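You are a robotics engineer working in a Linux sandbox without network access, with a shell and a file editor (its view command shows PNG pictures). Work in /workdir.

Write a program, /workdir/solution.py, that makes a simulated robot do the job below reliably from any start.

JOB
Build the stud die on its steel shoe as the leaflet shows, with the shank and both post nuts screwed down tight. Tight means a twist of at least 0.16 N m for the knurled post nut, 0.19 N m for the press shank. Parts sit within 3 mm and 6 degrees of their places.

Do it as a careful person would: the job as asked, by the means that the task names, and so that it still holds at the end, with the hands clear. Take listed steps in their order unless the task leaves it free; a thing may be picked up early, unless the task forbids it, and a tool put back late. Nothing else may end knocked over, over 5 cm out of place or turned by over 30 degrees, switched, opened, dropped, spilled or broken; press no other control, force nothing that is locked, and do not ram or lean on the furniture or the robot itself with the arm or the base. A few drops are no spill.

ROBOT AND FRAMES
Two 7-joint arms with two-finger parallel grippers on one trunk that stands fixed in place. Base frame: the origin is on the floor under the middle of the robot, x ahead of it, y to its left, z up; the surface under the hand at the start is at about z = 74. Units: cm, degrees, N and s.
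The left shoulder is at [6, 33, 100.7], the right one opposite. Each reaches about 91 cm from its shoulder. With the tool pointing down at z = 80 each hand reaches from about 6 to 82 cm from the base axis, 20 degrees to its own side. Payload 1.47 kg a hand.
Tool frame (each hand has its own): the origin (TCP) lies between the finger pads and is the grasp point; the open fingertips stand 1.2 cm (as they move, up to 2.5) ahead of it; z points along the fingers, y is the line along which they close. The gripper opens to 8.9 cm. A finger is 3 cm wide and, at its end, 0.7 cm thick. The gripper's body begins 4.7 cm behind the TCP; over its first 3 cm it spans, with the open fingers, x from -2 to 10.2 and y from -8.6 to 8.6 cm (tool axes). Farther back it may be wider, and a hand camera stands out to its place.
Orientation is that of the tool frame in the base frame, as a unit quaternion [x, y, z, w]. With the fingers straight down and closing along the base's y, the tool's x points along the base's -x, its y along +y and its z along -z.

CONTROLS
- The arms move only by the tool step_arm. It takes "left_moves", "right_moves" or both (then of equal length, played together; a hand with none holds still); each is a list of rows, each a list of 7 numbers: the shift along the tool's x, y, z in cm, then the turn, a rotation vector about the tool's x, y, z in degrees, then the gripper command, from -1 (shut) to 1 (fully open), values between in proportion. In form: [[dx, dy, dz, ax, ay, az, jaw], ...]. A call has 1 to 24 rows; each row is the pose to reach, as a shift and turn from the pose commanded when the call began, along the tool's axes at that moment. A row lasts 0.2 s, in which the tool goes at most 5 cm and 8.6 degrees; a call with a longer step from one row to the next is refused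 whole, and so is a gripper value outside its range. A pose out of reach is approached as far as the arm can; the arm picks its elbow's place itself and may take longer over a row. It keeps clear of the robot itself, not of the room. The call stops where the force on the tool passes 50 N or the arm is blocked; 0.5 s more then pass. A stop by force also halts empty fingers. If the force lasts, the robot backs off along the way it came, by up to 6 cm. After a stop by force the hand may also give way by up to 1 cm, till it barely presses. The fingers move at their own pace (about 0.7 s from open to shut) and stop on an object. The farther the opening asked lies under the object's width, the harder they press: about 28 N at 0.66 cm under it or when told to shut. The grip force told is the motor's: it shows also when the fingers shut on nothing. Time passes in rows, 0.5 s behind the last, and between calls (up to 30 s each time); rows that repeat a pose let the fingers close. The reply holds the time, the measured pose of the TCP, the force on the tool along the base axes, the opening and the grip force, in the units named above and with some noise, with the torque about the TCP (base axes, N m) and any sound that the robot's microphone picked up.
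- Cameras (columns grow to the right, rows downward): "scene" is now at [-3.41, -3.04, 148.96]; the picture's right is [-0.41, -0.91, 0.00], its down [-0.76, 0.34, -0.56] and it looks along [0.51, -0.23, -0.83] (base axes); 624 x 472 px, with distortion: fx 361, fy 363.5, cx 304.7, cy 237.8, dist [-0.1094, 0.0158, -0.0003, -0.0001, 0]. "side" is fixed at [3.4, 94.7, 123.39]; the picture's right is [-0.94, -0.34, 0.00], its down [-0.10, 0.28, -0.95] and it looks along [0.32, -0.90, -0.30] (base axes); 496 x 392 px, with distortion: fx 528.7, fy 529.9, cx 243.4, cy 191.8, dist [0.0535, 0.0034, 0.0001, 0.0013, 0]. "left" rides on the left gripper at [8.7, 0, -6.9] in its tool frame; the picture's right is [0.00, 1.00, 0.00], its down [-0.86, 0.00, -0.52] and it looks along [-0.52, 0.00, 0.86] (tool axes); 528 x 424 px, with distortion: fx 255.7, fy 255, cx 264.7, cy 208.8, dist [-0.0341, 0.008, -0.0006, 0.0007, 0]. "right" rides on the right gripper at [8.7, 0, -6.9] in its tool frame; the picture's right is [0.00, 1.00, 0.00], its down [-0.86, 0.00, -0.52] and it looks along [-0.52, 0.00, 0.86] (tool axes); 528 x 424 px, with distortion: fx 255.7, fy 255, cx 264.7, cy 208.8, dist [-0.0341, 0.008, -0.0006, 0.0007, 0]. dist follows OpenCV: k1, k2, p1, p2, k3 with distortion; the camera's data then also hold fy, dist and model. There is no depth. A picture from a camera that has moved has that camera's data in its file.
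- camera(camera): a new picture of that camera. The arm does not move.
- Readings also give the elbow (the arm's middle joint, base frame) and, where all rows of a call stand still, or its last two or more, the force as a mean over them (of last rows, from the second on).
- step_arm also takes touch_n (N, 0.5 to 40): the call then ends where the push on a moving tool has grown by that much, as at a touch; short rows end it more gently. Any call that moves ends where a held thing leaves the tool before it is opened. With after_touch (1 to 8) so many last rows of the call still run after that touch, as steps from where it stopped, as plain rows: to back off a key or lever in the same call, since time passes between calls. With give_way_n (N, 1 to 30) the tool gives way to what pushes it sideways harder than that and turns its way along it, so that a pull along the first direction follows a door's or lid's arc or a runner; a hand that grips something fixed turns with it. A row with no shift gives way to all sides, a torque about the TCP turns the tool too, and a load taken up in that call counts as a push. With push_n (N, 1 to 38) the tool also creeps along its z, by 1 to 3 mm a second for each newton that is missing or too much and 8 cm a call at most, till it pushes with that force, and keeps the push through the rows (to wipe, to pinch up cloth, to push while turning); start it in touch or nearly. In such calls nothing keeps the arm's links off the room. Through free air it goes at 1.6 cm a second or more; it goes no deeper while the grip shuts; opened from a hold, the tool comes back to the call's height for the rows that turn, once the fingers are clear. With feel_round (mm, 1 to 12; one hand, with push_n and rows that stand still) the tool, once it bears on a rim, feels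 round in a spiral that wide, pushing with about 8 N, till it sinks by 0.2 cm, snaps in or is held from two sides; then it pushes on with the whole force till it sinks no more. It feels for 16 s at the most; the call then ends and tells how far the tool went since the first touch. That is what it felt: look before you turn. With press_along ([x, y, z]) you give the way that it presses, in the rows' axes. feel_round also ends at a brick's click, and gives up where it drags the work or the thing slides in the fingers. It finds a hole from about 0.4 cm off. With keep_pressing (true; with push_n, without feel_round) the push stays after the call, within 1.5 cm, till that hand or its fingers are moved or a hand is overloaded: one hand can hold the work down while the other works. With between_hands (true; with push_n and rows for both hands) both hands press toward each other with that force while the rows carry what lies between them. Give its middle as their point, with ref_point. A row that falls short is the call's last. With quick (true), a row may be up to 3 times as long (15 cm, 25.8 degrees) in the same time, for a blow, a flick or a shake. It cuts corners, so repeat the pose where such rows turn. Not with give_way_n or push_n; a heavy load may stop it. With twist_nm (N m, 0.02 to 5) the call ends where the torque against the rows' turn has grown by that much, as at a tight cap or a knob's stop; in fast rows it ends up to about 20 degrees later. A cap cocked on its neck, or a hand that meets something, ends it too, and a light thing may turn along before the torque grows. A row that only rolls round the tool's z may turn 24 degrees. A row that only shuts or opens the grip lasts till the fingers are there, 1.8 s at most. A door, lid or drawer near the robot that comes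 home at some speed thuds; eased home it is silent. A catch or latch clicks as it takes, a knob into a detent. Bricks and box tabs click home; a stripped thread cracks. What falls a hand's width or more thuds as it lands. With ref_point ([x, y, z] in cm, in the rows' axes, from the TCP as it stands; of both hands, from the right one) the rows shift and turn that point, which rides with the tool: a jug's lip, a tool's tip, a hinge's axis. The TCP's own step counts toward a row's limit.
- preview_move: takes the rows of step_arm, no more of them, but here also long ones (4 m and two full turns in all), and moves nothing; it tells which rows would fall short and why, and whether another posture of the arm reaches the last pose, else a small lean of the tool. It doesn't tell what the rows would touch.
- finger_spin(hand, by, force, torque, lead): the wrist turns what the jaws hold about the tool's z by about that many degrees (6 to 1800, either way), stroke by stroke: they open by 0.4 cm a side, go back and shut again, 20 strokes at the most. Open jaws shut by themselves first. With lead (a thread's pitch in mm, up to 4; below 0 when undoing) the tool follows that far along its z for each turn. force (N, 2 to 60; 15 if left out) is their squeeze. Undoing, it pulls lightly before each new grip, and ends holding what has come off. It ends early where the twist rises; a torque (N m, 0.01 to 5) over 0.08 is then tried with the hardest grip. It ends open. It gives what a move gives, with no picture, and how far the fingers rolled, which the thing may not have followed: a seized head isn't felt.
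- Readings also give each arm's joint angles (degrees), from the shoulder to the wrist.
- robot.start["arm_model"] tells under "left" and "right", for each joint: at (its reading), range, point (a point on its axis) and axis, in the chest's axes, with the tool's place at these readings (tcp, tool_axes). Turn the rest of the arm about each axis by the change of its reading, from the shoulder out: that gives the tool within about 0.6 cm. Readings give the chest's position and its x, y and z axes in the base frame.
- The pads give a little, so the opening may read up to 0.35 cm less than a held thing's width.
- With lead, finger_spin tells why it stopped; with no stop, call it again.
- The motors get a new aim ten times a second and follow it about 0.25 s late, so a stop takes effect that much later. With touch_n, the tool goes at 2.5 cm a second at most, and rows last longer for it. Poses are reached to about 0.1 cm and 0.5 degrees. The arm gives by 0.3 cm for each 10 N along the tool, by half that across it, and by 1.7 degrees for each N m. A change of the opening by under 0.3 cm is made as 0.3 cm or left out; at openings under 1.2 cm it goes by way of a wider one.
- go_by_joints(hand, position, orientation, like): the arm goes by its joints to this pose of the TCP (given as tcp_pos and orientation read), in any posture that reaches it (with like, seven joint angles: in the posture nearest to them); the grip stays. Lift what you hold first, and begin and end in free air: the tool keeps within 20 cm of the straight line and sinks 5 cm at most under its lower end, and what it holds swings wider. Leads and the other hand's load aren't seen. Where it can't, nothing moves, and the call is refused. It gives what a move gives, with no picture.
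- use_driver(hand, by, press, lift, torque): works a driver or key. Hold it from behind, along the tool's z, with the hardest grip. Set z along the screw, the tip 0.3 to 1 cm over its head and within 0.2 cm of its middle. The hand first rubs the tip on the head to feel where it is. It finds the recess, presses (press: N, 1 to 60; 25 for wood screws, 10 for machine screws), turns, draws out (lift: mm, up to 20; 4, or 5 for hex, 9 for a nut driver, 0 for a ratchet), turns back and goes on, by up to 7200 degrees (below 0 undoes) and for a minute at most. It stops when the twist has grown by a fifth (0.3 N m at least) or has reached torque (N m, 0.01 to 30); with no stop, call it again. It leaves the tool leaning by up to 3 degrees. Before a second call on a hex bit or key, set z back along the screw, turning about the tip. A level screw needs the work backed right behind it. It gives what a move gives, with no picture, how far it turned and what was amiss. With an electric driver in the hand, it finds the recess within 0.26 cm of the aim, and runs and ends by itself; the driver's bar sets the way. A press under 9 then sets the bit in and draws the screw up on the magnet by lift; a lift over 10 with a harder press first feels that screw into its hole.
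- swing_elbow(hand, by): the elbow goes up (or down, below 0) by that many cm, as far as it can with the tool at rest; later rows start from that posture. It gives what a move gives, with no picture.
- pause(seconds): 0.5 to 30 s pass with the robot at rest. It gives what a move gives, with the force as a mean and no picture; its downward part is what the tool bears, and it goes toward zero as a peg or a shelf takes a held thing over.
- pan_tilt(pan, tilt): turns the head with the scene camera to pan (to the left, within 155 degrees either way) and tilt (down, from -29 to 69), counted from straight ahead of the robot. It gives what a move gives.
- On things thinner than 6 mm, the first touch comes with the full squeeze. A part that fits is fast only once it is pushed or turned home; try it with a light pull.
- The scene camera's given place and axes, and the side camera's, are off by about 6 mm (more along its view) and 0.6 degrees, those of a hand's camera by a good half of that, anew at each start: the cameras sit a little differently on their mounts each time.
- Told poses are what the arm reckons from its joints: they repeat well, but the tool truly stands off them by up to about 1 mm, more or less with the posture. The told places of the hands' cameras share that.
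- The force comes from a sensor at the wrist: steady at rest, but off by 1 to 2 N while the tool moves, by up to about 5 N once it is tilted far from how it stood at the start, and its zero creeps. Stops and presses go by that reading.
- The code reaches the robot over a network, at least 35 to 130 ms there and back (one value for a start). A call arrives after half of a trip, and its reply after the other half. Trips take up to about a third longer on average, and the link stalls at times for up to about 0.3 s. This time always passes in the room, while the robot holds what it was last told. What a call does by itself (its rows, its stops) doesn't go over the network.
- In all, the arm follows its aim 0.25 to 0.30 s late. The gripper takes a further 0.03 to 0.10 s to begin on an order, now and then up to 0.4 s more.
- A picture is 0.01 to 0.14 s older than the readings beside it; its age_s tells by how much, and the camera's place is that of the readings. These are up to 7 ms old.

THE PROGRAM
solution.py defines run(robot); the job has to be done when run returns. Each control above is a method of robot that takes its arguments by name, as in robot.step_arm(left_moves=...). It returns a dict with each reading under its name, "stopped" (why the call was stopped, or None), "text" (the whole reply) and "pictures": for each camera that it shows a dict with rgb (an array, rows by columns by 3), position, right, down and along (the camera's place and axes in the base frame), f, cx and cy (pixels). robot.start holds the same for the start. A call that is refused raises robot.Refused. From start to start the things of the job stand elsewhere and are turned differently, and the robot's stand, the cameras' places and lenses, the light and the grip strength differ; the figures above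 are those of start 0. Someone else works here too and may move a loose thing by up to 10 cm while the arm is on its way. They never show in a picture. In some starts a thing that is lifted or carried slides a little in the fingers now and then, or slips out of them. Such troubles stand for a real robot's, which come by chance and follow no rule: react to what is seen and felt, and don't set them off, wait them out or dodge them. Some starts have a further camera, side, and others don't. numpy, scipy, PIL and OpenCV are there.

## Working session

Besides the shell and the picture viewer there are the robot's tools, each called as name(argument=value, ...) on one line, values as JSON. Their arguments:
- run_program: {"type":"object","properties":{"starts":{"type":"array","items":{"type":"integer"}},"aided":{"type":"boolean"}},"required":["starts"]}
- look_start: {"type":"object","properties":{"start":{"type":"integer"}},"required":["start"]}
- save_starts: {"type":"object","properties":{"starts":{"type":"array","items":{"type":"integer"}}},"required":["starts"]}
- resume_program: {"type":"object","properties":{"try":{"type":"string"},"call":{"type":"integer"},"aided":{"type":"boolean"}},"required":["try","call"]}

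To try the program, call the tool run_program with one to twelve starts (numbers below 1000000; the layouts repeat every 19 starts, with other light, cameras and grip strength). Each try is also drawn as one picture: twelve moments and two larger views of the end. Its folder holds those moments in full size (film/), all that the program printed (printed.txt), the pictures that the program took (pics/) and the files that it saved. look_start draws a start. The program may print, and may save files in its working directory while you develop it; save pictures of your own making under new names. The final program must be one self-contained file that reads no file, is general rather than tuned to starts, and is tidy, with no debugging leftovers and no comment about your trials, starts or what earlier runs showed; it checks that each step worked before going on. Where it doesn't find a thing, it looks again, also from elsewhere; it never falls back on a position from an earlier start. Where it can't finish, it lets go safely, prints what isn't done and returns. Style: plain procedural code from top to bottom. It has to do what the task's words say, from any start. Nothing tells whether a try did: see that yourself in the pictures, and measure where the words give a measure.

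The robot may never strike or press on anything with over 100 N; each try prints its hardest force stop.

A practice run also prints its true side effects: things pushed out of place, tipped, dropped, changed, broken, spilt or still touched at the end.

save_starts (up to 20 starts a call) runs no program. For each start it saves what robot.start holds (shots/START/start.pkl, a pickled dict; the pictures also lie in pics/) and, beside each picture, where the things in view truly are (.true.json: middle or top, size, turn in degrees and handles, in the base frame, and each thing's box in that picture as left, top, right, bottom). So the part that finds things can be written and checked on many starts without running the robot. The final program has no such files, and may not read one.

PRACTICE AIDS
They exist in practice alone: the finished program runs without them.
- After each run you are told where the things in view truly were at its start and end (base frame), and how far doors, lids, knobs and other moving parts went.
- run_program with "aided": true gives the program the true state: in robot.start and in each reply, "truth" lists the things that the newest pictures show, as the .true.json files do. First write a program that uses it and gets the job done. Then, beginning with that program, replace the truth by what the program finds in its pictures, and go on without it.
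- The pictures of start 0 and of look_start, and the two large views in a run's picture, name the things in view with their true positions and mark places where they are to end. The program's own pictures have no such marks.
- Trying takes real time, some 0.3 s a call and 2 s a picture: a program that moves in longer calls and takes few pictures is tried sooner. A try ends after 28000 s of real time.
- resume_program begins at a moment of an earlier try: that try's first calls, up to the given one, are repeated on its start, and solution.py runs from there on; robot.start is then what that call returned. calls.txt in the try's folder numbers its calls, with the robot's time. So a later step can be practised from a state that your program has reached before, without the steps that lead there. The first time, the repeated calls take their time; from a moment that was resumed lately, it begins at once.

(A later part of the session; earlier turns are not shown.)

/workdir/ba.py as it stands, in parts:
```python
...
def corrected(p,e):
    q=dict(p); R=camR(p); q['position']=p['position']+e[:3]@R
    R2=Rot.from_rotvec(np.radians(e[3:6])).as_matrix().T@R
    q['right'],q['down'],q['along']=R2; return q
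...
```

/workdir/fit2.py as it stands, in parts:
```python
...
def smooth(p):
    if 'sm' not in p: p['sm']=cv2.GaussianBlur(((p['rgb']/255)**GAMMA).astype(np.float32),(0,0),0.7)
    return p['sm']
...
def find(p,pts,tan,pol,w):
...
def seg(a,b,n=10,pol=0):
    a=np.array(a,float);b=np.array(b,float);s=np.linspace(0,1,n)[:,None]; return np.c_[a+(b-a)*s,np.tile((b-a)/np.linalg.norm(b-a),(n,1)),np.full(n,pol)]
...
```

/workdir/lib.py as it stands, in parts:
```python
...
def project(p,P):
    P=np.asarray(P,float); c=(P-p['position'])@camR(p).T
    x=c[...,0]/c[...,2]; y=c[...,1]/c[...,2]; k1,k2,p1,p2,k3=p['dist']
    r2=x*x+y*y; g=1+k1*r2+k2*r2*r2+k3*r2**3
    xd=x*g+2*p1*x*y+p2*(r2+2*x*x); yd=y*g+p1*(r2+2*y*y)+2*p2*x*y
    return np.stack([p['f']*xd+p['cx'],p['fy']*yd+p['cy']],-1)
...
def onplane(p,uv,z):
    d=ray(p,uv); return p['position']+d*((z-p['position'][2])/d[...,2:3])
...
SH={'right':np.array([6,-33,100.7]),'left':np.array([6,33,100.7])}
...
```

View /workdir/tmp/m.png

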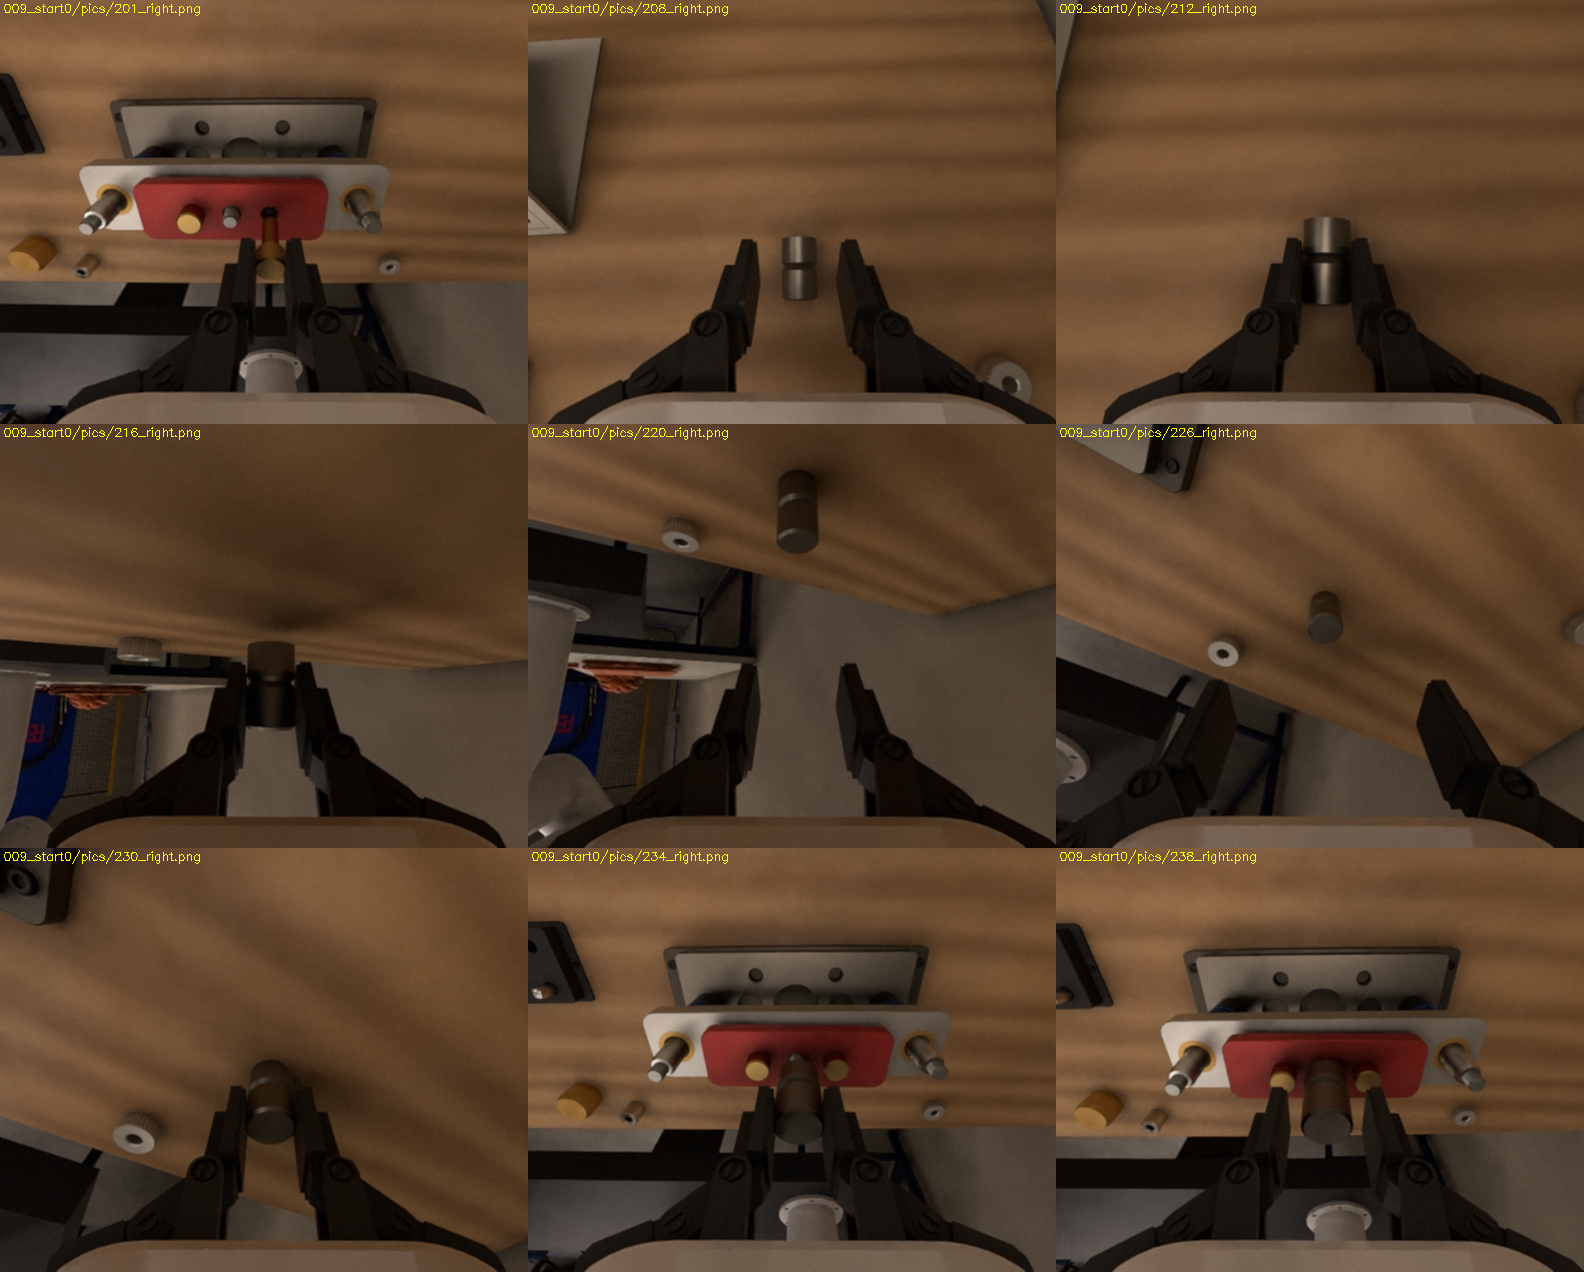

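```bash
cd /workdir
cat runs/006_start0/solution.py; python - <<'E'
from lib import *
ims=[]
for s in (0,3,6,9,11,14):
    S,L=pickle.load(open(f'runs/006_start{s}/log.pkl','rb'))
    print(s,S,[(l[0][0],l[1],l[2][l[0]+'_tcp_pos'] if l[0]!='scene' else '') for l in L if l[1] in('survey','scene')])
    sv=[l[3]['rgb'] for l in L if l[1]=='survey']
    ims.append(np.hstack([sv[k] for k in (0,1,2)]))
cv2.imwrite('tmp/m.png',np.vstack(ims[1:5])[:,:,::-1])
E
```

```text
import sys; sys.path.insert(0,'/workdir')
from lib import *
def run(robot):
    r=robot.start; log=[]
    pins=sorted([t['centre'] for t in r['truth']['things'] if t['name']=='nest pin'],key=lambda c:c[1]) if isinstance(r['truth'],dict) else sorted([t['centre'] for t in r['truth'] if t['name']=='nest pin'],key=lambda c:c[1])
    S=np.array(pins[0][:2])+[-2,-25]
    def snap(cam,tag):
        q=robot.camera(camera=cam); p=q['pictures'][cam]; log.append((cam,tag,{k:v for k,v in r.items() if k not in('pictures','text','truth')},p))
    def go(hand,p,turn,tilt,jaw,tag):
        nonlocal r
        r=travel(robot,r,hand,p,azim(hand,p)-180-turn,tilt,jaw); r=robot.pause(seconds=0.6)
        if np.linalg.norm(r[hand+'_tcp_pos']-np.array(p))>0.3: print(hand,p,r[hand+'_tcp_pos'],r[hand+'_joint angles'])
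        if tag: snap(hand,tag)
    r=robot.swing_elbow(hand='left',by=10); r=robot.swing_elbow(hand='right',by=10)
    go('left',[37,14,108],90,0,1,None)
    go('left',[40,10,106],0,0,1,'survey')
    go('left',[62,10,106],0,12,0.3,'survey')
    go('left',[64,30,106],0,12,-0.3,'survey')
    go('left',[40,33,106],0,0,-0.8,'survey')
    go('left',[30,45,106],0,0,1,None)
    go('right',[40,-22,108],-90,0,1,None)
    go('right',[40,-10,106],0,0,1,'survey')
    go('right',[62,-12,106],0,12,.3,'survey')
    go('right',[66,-35,106],0,12,-.3,'survey')
    go('right',[60,-60,106],0,12,-.8,'survey')
    go('right',[40,-60,106],0,0,1,'survey')
    snap('scene','scene')
    go('right',[40,-35,106],0,0,1,'survey')
    go('right',[*S,100],135,0,1,None)
    for t in(135,45,-45,-135): go('right',[*S,93],t,0,1,'cal')
    for t in(-135,-45,45,135): go('right',[*S,100],t,0,1,'cal2')
    pickle.dump((S,log),open('log.pkl','wb'))
0 [ 50. -30.] [('l', 'survey', [40.04, 9.98, 105.96]), ('l', 'survey', [61.96, 10.08, 106.05]), ('l', 'survey', [63.97, 29.99, 106.05]), ('l', 'survey', [40.02, 32.97, 106.02]), ('r', 'survey', [39.96, -9.98, 106.05]), ('r', 'survey', [62.01, -12.01, 105.98]), ('r', 'survey', [65.98, -34.97, 105.96]), ('r', 'survey', [60.0, -60.05, 106.04]), ('r', 'survey', [39.98, -59.96, 106.07]), ('s', 'scene', ''), ('r', 'survey', [40.0, -34.98, 105.98])]
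3 [ 55. -20.] [('l', 'survey', [39.98, 9.95, 105.99]), ('l', 'survey', [62.02, 10.02, 105.97]), ('l', 'survey', [63.97, 30.0, 105.98]), ('l', 'survey', [40.04, 32.9, 106.06]), ('r', 'survey', [39.98, -9.96, 105.97]), ('r', 'survey', [62.01, -12.02, 105.93]), ('r', 'survey', [66.08, -34.97, 106.11]), ('r', 'survey', [59.87, -59.95, 105.95]), ('r', 'survey', [40.0, -60.01, 106.02]), ('s', 'scene', ''), ('r', 'survey', [39.92, -34.96, 106.07])]
6 [ 55. -25.] [('l', 'survey', [39.99, 9.95, 105.99]), ('l', 'survey', [61.97, 10.1, 105.99]), ('l', 'survey', [64.02, 29.99, 106.04]), ('l', 'survey', [40.02, 33.04, 106.02]), ('r', 'survey', [40.07, -10.01, 106.01]), ('r', 'survey', [61.94, -12.12, 106.11]), ('r', 'survey', [66.05, -35.0, 105.96]), ('r', 'survey', [60.01, -60.0, 106.08]), ('r', 'survey', [40.02, -59.98, 106.07]), ('s', 'scene', ''), ('r', 'survey', [40.08, -34.99, 105.97])]
9 [ 65. -10.] [('l', 'survey', [39.98, 10.06, 106.08]), ('l', 'survey', [61.94, 9.93, 105.99]), ('l', 'survey', [64.11, 29.97, 105.92]), ('l', 'survey', [39.94, 33.1, 106.03]), ('r', 'survey', [40.0, -9.98, 105.89]), ('r', 'survey', [62.08, -12.06, 106.08]), ('r', 'survey', [66.07, -34.96, 106.04]), ('r', 'survey', [59.92, -60.03, 106.0]), ('r', 'survey', [40.02, -59.97, 105.91]), ('s', 'scene', ''), ('r', 'survey', [40.0, -35.0, 106.02])]
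11 [40. -5.] [('l', 'survey', [40.06, 9.99, 106.02]), ('l', 'survey', [61.96, 10.0, 105.92]), ('l', 'survey', [64.03, 30.0, 105.98]), ('l', 'survey', [39.96, 33.0, 106.02]), ('r', 'survey', [40.06, -9.93, 106.01]), ('r', 'survey', [62.02, -12.01, 105.92]), ('r', 'survey', [65.96, -35.01, 105.99]), ('r', 'survey', [59.92, -59.99, 105.99]), ('r', 'survey', [50.86, -57.99, 106.19]), ('s', 'scene', ''), ('r', 'survey', [39.95, -35.11, 106.08])]
14 [ 40. -25.] [('l', 'survey', [39.98, 10.0, 105.98]), ('l', 'survey', [62.0, 10.06, 106.1]), ('l', 'survey', [63.87, 29.99, 105.94]), ('l', 'survey', [40.01, 32.92, 106.13]), ('r', 'survey', [40.03, -9.95, 106.09]), ('r', 'survey', [62.01, -12.15, 106.03]), ('r', 'survey', [66.04, -34.96, 105.99]), ('r', 'survey', [59.97, -60.0, 105.95]), ('r', 'survey', [39.99, -59.97, 106.01]), ('s', 'scene', ''), ('r', 'survey', [40.02, -34.98, 105.93])]
```

View /workdir/tmp/m.png

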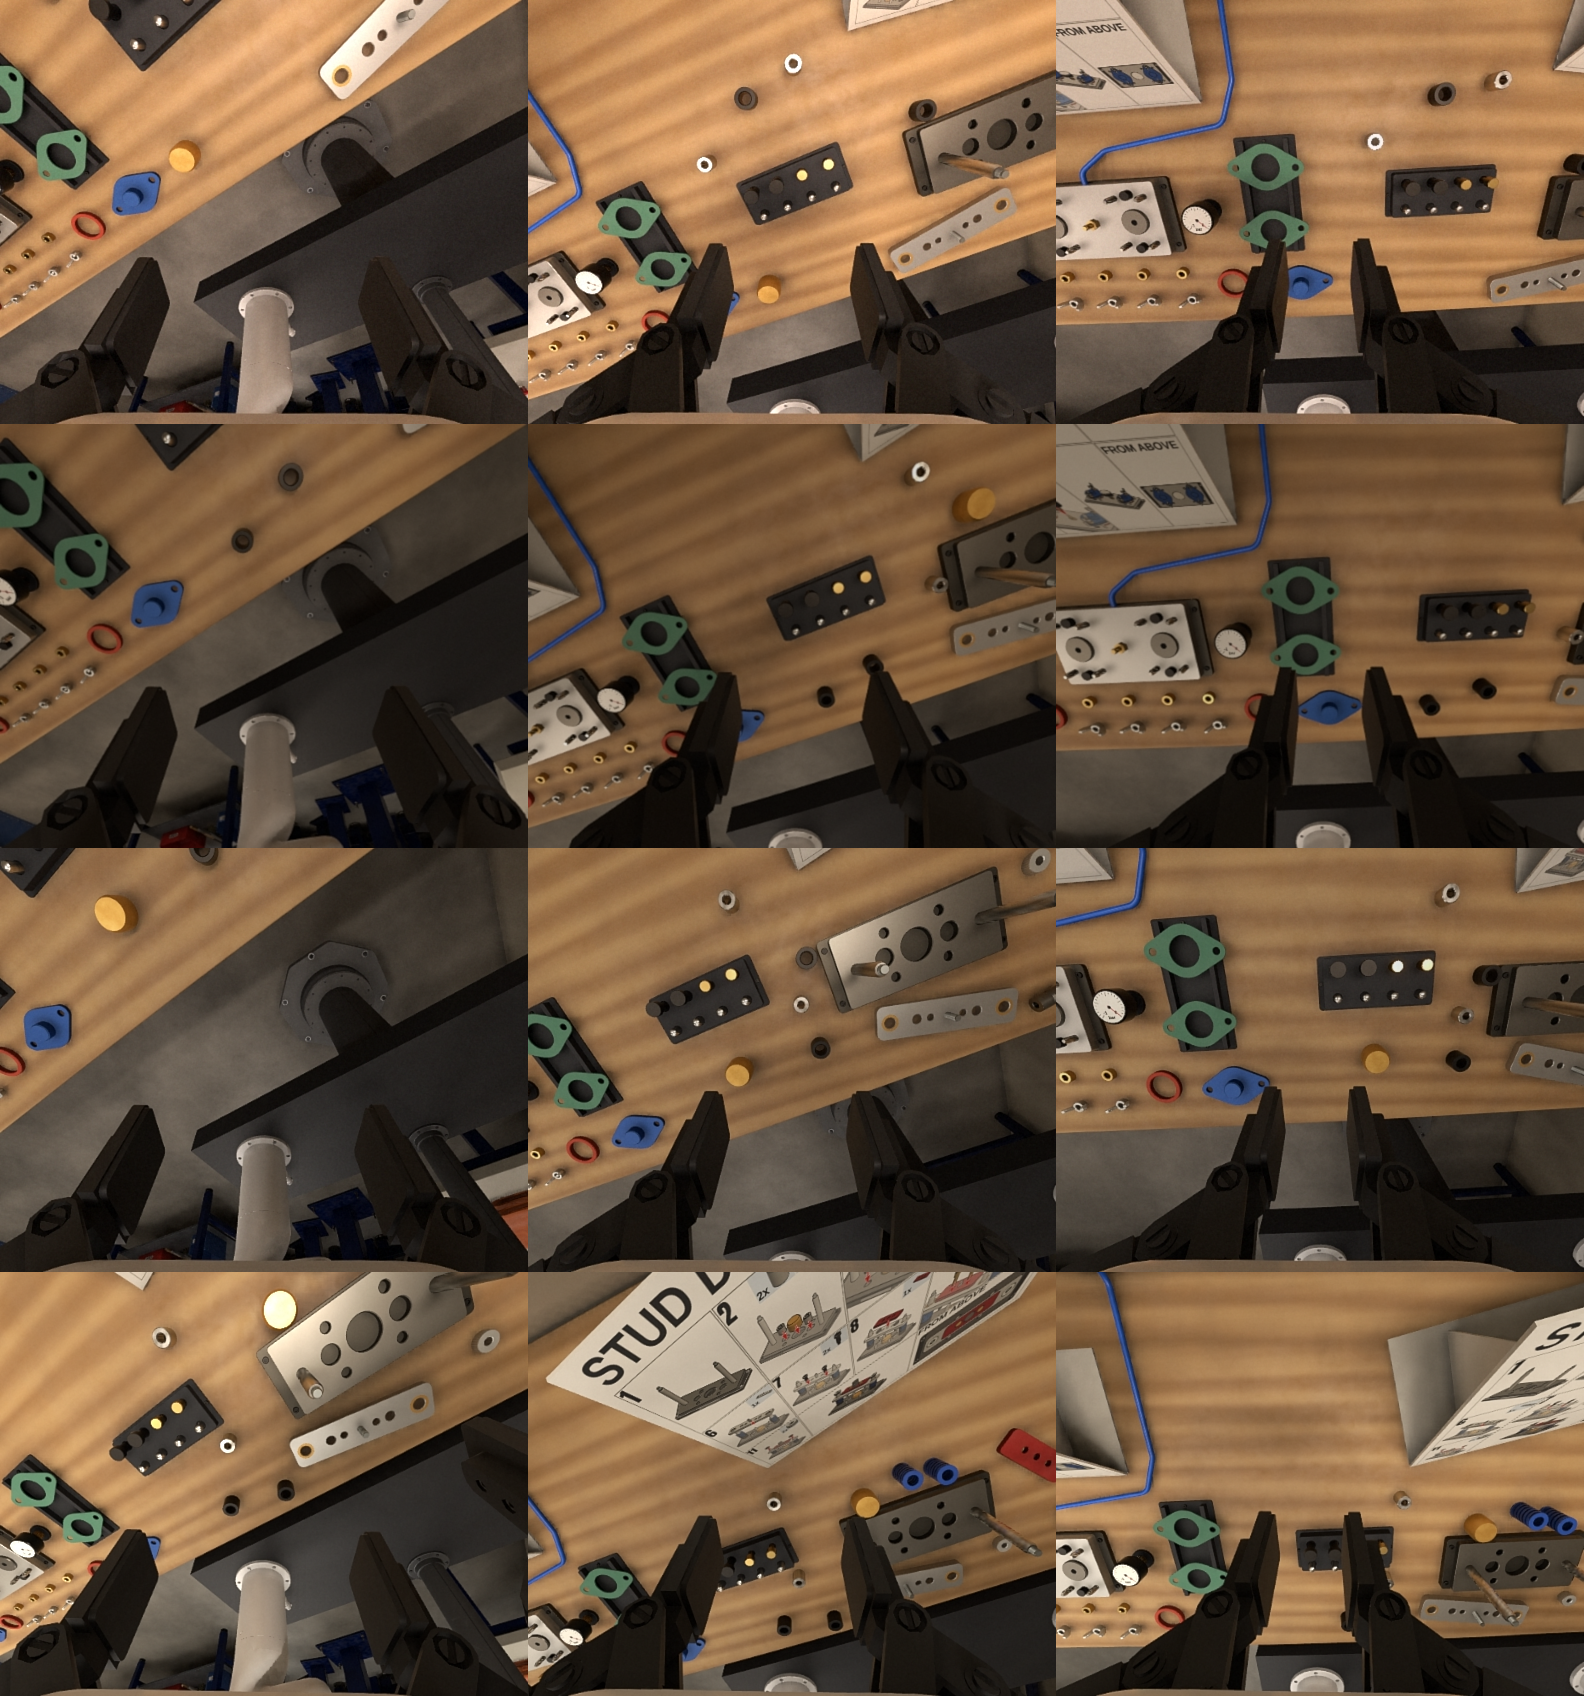

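```bash
cd /workdir && python - <<'E'
from lib import *
import glob
for s in range(19):
    st=pickle.load(open(f'shots/{s}/start.pkl','rb'))
    T={}
    for f in glob.glob(f'shots/{s}/pics/*.true.json'):
        for t in json.load(open(f))['things']: T[(t['name'],tuple(t['centre']))]=t
    pins=sorted([k[1] for k in T if k[0]=='nest pin'],key=lambda c:c[1])
    S=np.array(pins[0][:2])+[-2,-25]
    d=lambda h,p:int(np.hypot(*(np.array(p[:2])-SH[h][:2])))
    far=[(k[0].split()[-1][:5],d('right',k[1]),d('left',k[1])) for k in T if d('right',k[1])>69 and k[0] not in('nest pin','punch','headed dowel')]
    print(s,S,'shoe R%d/%d L%d/%d'%(d('right',S),d('right',S+[0,8.8]),d('left',S),d('left',S+[0,8.8])),'pin R%d-%d'%(d('right',S+[2,25]),d('right',S+[2,37])),'punch R%d L%d'%(d('right',S+[6,37]),d('left',S+[6,37])),far,np.round(st['left_tcp_pos']).astype(int),np.round(st['right_tcp_pos']).astype(int))
E
```

```text
0 [ 50. -30.] shoe R44/45 L76/69 pin R53-60 punch R64 L56 [] [ 37  12 109] [ 41 -22 108]
1 [ 50. -20.] shoe R45/49 L68/62 pin R59-67 punch R70 L52 [('pilot', 74, 59)] [ 43  17 105] [ 34 -19 112]
2 [ 55. -30.] shoe R49/50 L79/73 pin R58-64 punch R68 L60 [('anvil', 75, 62)] [ 44  14 106] [ 42 -20 105]
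3 [ 55. -20.] shoe R50/53 L72/65 pin R63-71 punch R74 L57 [('anvil', 82, 62), ('colla', 81, 70), ('anvil', 78, 74)] [ 35  18 113] [ 38 -11 108]
4 [ 45. -15.] shoe R42/47 L61/55 pin R59-68 punch R71 L46 [('colla', 72, 36)] [ 33  21 113] [ 38  -9 110]
5 [ 55. -15.] shoe R52/55 L68/62 pin R66-75 punch R77 L56 [('colla', 89, 76)] [ 35  17 113] [ 43 -17 106]
6 [ 55. -25.] shoe R49/51 L75/69 pin R60-68 punch R71 L58 [] [ 39   7 114] [ 44 -24 104]
7 [ 50. -10.] shoe R49/54 L61/55 pin R66-75 punch R78 L50 [('colla', 74, 29), ('colla', 82, 64)] [ 41  28 109] [ 46  -7 105]
8 [ 45. -30.] shoe R39/40 L74/66 pin R49-57 punch R60 L51 [] [ 38   9 110] [ 39 -25 105]
9 [ 65. -10.] shoe R63/67 L73/68 pin R77-85 punch R88 L65 [('pilot', 74, 52), ('anvil', 86, 76), ('sprin', 81, 114), ('anvil', 70, 62), ('colla', 73, 69)] [ 37  28 111] [ 39  -7 108]
10 [ 50. -25.] shoe R44/47 L72/66 pin R56-64 punch R67 L54 [('pilot', 78, 56)] [ 37  12 111] [ 42 -19 107]
11 [40. -5.] shoe R44/50 L50/44 pin R64-74 punch R76 L40 [] [ 39  32 107] [ 39  -5 105]
12 [ 55. -25.] shoe R49/51 L75/69 pin R60-68 punch R71 L58 [] [ 38  11 115] [ 32 -23 115]
13 [ 50. -25.] shoe R44/47 L72/66 pin R56-64 punch R67 L54 [] [ 36  15 114] [ 39 -25 109]
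14 [ 40. -25.] shoe R34/37 L67/59 pin R48-57 punch R60 L45 [] [ 44  15 105] [ 42 -28 110]
15 [ 50. -15.] shoe R47/51 L65/58 pin R62-71 punch R74 L51 [('pilot', 81, 66), ('anvil', 75, 59)] [ 42  20 105] [ 37 -13 111]
16 [ 50. -10.] shoe R49/54 L61/55 pin R66-75 punch R78 L50 [('pilot', 82, 69)] [ 37  28 108] [ 37 -12 107]
17 [ 60. -10.] shoe R58/62 L69/63 pin R73-82 punch R84 L60 [('anvil', 80, 43), ('colla', 71, 44), ('anvil', 85, 54), ('colla', 85, 74)] [ 32  23 115] [ 49 -12 104]
18 [ 50. -20.] shoe R45/49 L68/62 pin R59-67 punch R70 L52 [] [ 34  19 113] [ 42 -18 106]
```

```bash
cd /workdir && cat > t6.py <<'E'
from fit2 import *
ST=(0,3,6,9,11,14); xj=np.load('tmp/xj.npy'); print(xj[:9])
A=np.radians(31.14); RC=np.array([[0,1,0],[-np.cos(A),0,-np.sin(A)],[-np.sin(A),0,np.cos(A)]]); C0=np.array([8.664,0,-6.923])
def fingers(g):
    M=[]
    for k in(1,-1):
        M+=[seg((g[0],k*4.65,1.2),(g[0],k*4.95,1.2),5),seg((0.9,k*g[1],1.24),(-1.2,k*g[2],1.24),12),seg((-1.5,k*g[3],0.8),(-1.5,k*g[4],-2.2),20),seg((1.5,k*g[5],1.0),(1.5,k*g[6],0.15),8),seg((1.5,k*g[7],-0.3),(1.5,k*g[8],-2.0),14)]
    return np.vstack(M)
M=fingers(xj[:9])
for j,s in enumerate(ST):
    S,L=pickle.load(open(f'runs/006_start{s}/log.pkl','rb')); P=[]
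    for l in L:
        if l[1] in('cal','cal2'):
            p=dict(l[3]); p['position']=C0; p['right'],p['down'],p['along']=RC; smooth(p); P.append(p)
    e=np.zeros(6)
    for w in (9,5,3,2,1.5):
        obs=[find(corrected(p,e),M[:,:3],M[:,3:6],M[:,6],w) for p in P]
        def res(e): return np.concatenate([((project(corrected(p,e),M[ok,:3])-q[ok])*n[ok]).sum(1) for p,(q,n,ok) in zip(P,obs)]+[e/np.array([.25,.25,.3,.35,.35,.35])*1.0])
        e=least_squares(res,e,loss='cauchy',f_scale=max(.25,w/5)).x
    ej=xj[9+13*j:15+13*j]; out=[]
    for X in([0,0,1.5],[0,0,8],[3,4,8],[8,0,20],[10,20,35]):
        X=np.array(X,float); q=onplane(corrected(P[0],e),project(corrected(P[0],ej),X),X[2]); out.append((q-X)[:2].round(2))
    print(s,e.round(2),ej.round(2),*out)
E
python t6.py
```

```text
[1.593 4.398 4.405 4.45  4.454 5.212 5.212 5.299 5.318]
0 [-0.12 -0.05 -0.47  0.65 -0.63  0.03] [-0.28 -0.17 -0.43 -0.07  0.   -0.1 ] [0.05 0.01] [ 0.12 -0.04] [ 0.08 -0.02] [ 0.26 -0.08] [ 0.29 -0.22]
3 [-0.08 -0.01  0.29 -0.43 -0.23  0.29] [-0.16  0.09  0.25  0.02  0.11  0.25] [0.01 0.01] [-0.04 -0.02] [-0.05 -0.03] [-0.14 -0.05] [-0.34 -0.2 ]
6 [-0.04  0.04 -0.01 -0.31 -0.08  0.08] [-0.11  0.08 -0.02 -0.16  0.28  0.04] [0.01 0.  ] [-0.01 -0.03] [-0.02 -0.03] [-0.04 -0.06] [-0.16 -0.19]
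9 [ 0.06 -0.07 -0.31  0.81 -0.02  0.18] [ 0.07 -0.16 -0.28  0.26 -0.07  0.16] [0.03 0.  ] [0.09 0.01] [0.07 0.01] [0.19 0.02] [0.34 0.08]
11 [ 0.05 -0.08  0.53 -1.01  0.29  0.76] [ 0.03  0.05  0.47 -0.29  0.33  0.71] [-0.  0.] [-0.09 -0.  ] [-0.09 -0.01] [-0.25  0.01] [-0.47 -0.06]
14 [-0.05  0.08 -0.19 -0.15 -0.07 -0.09] [-0.14  0.06 -0.19 -0.32  0.34 -0.18] [0.02 0.  ] [ 0.03 -0.03] [ 0.02 -0.02] [ 0.06 -0.05] [ 0.01 -0.16]
```

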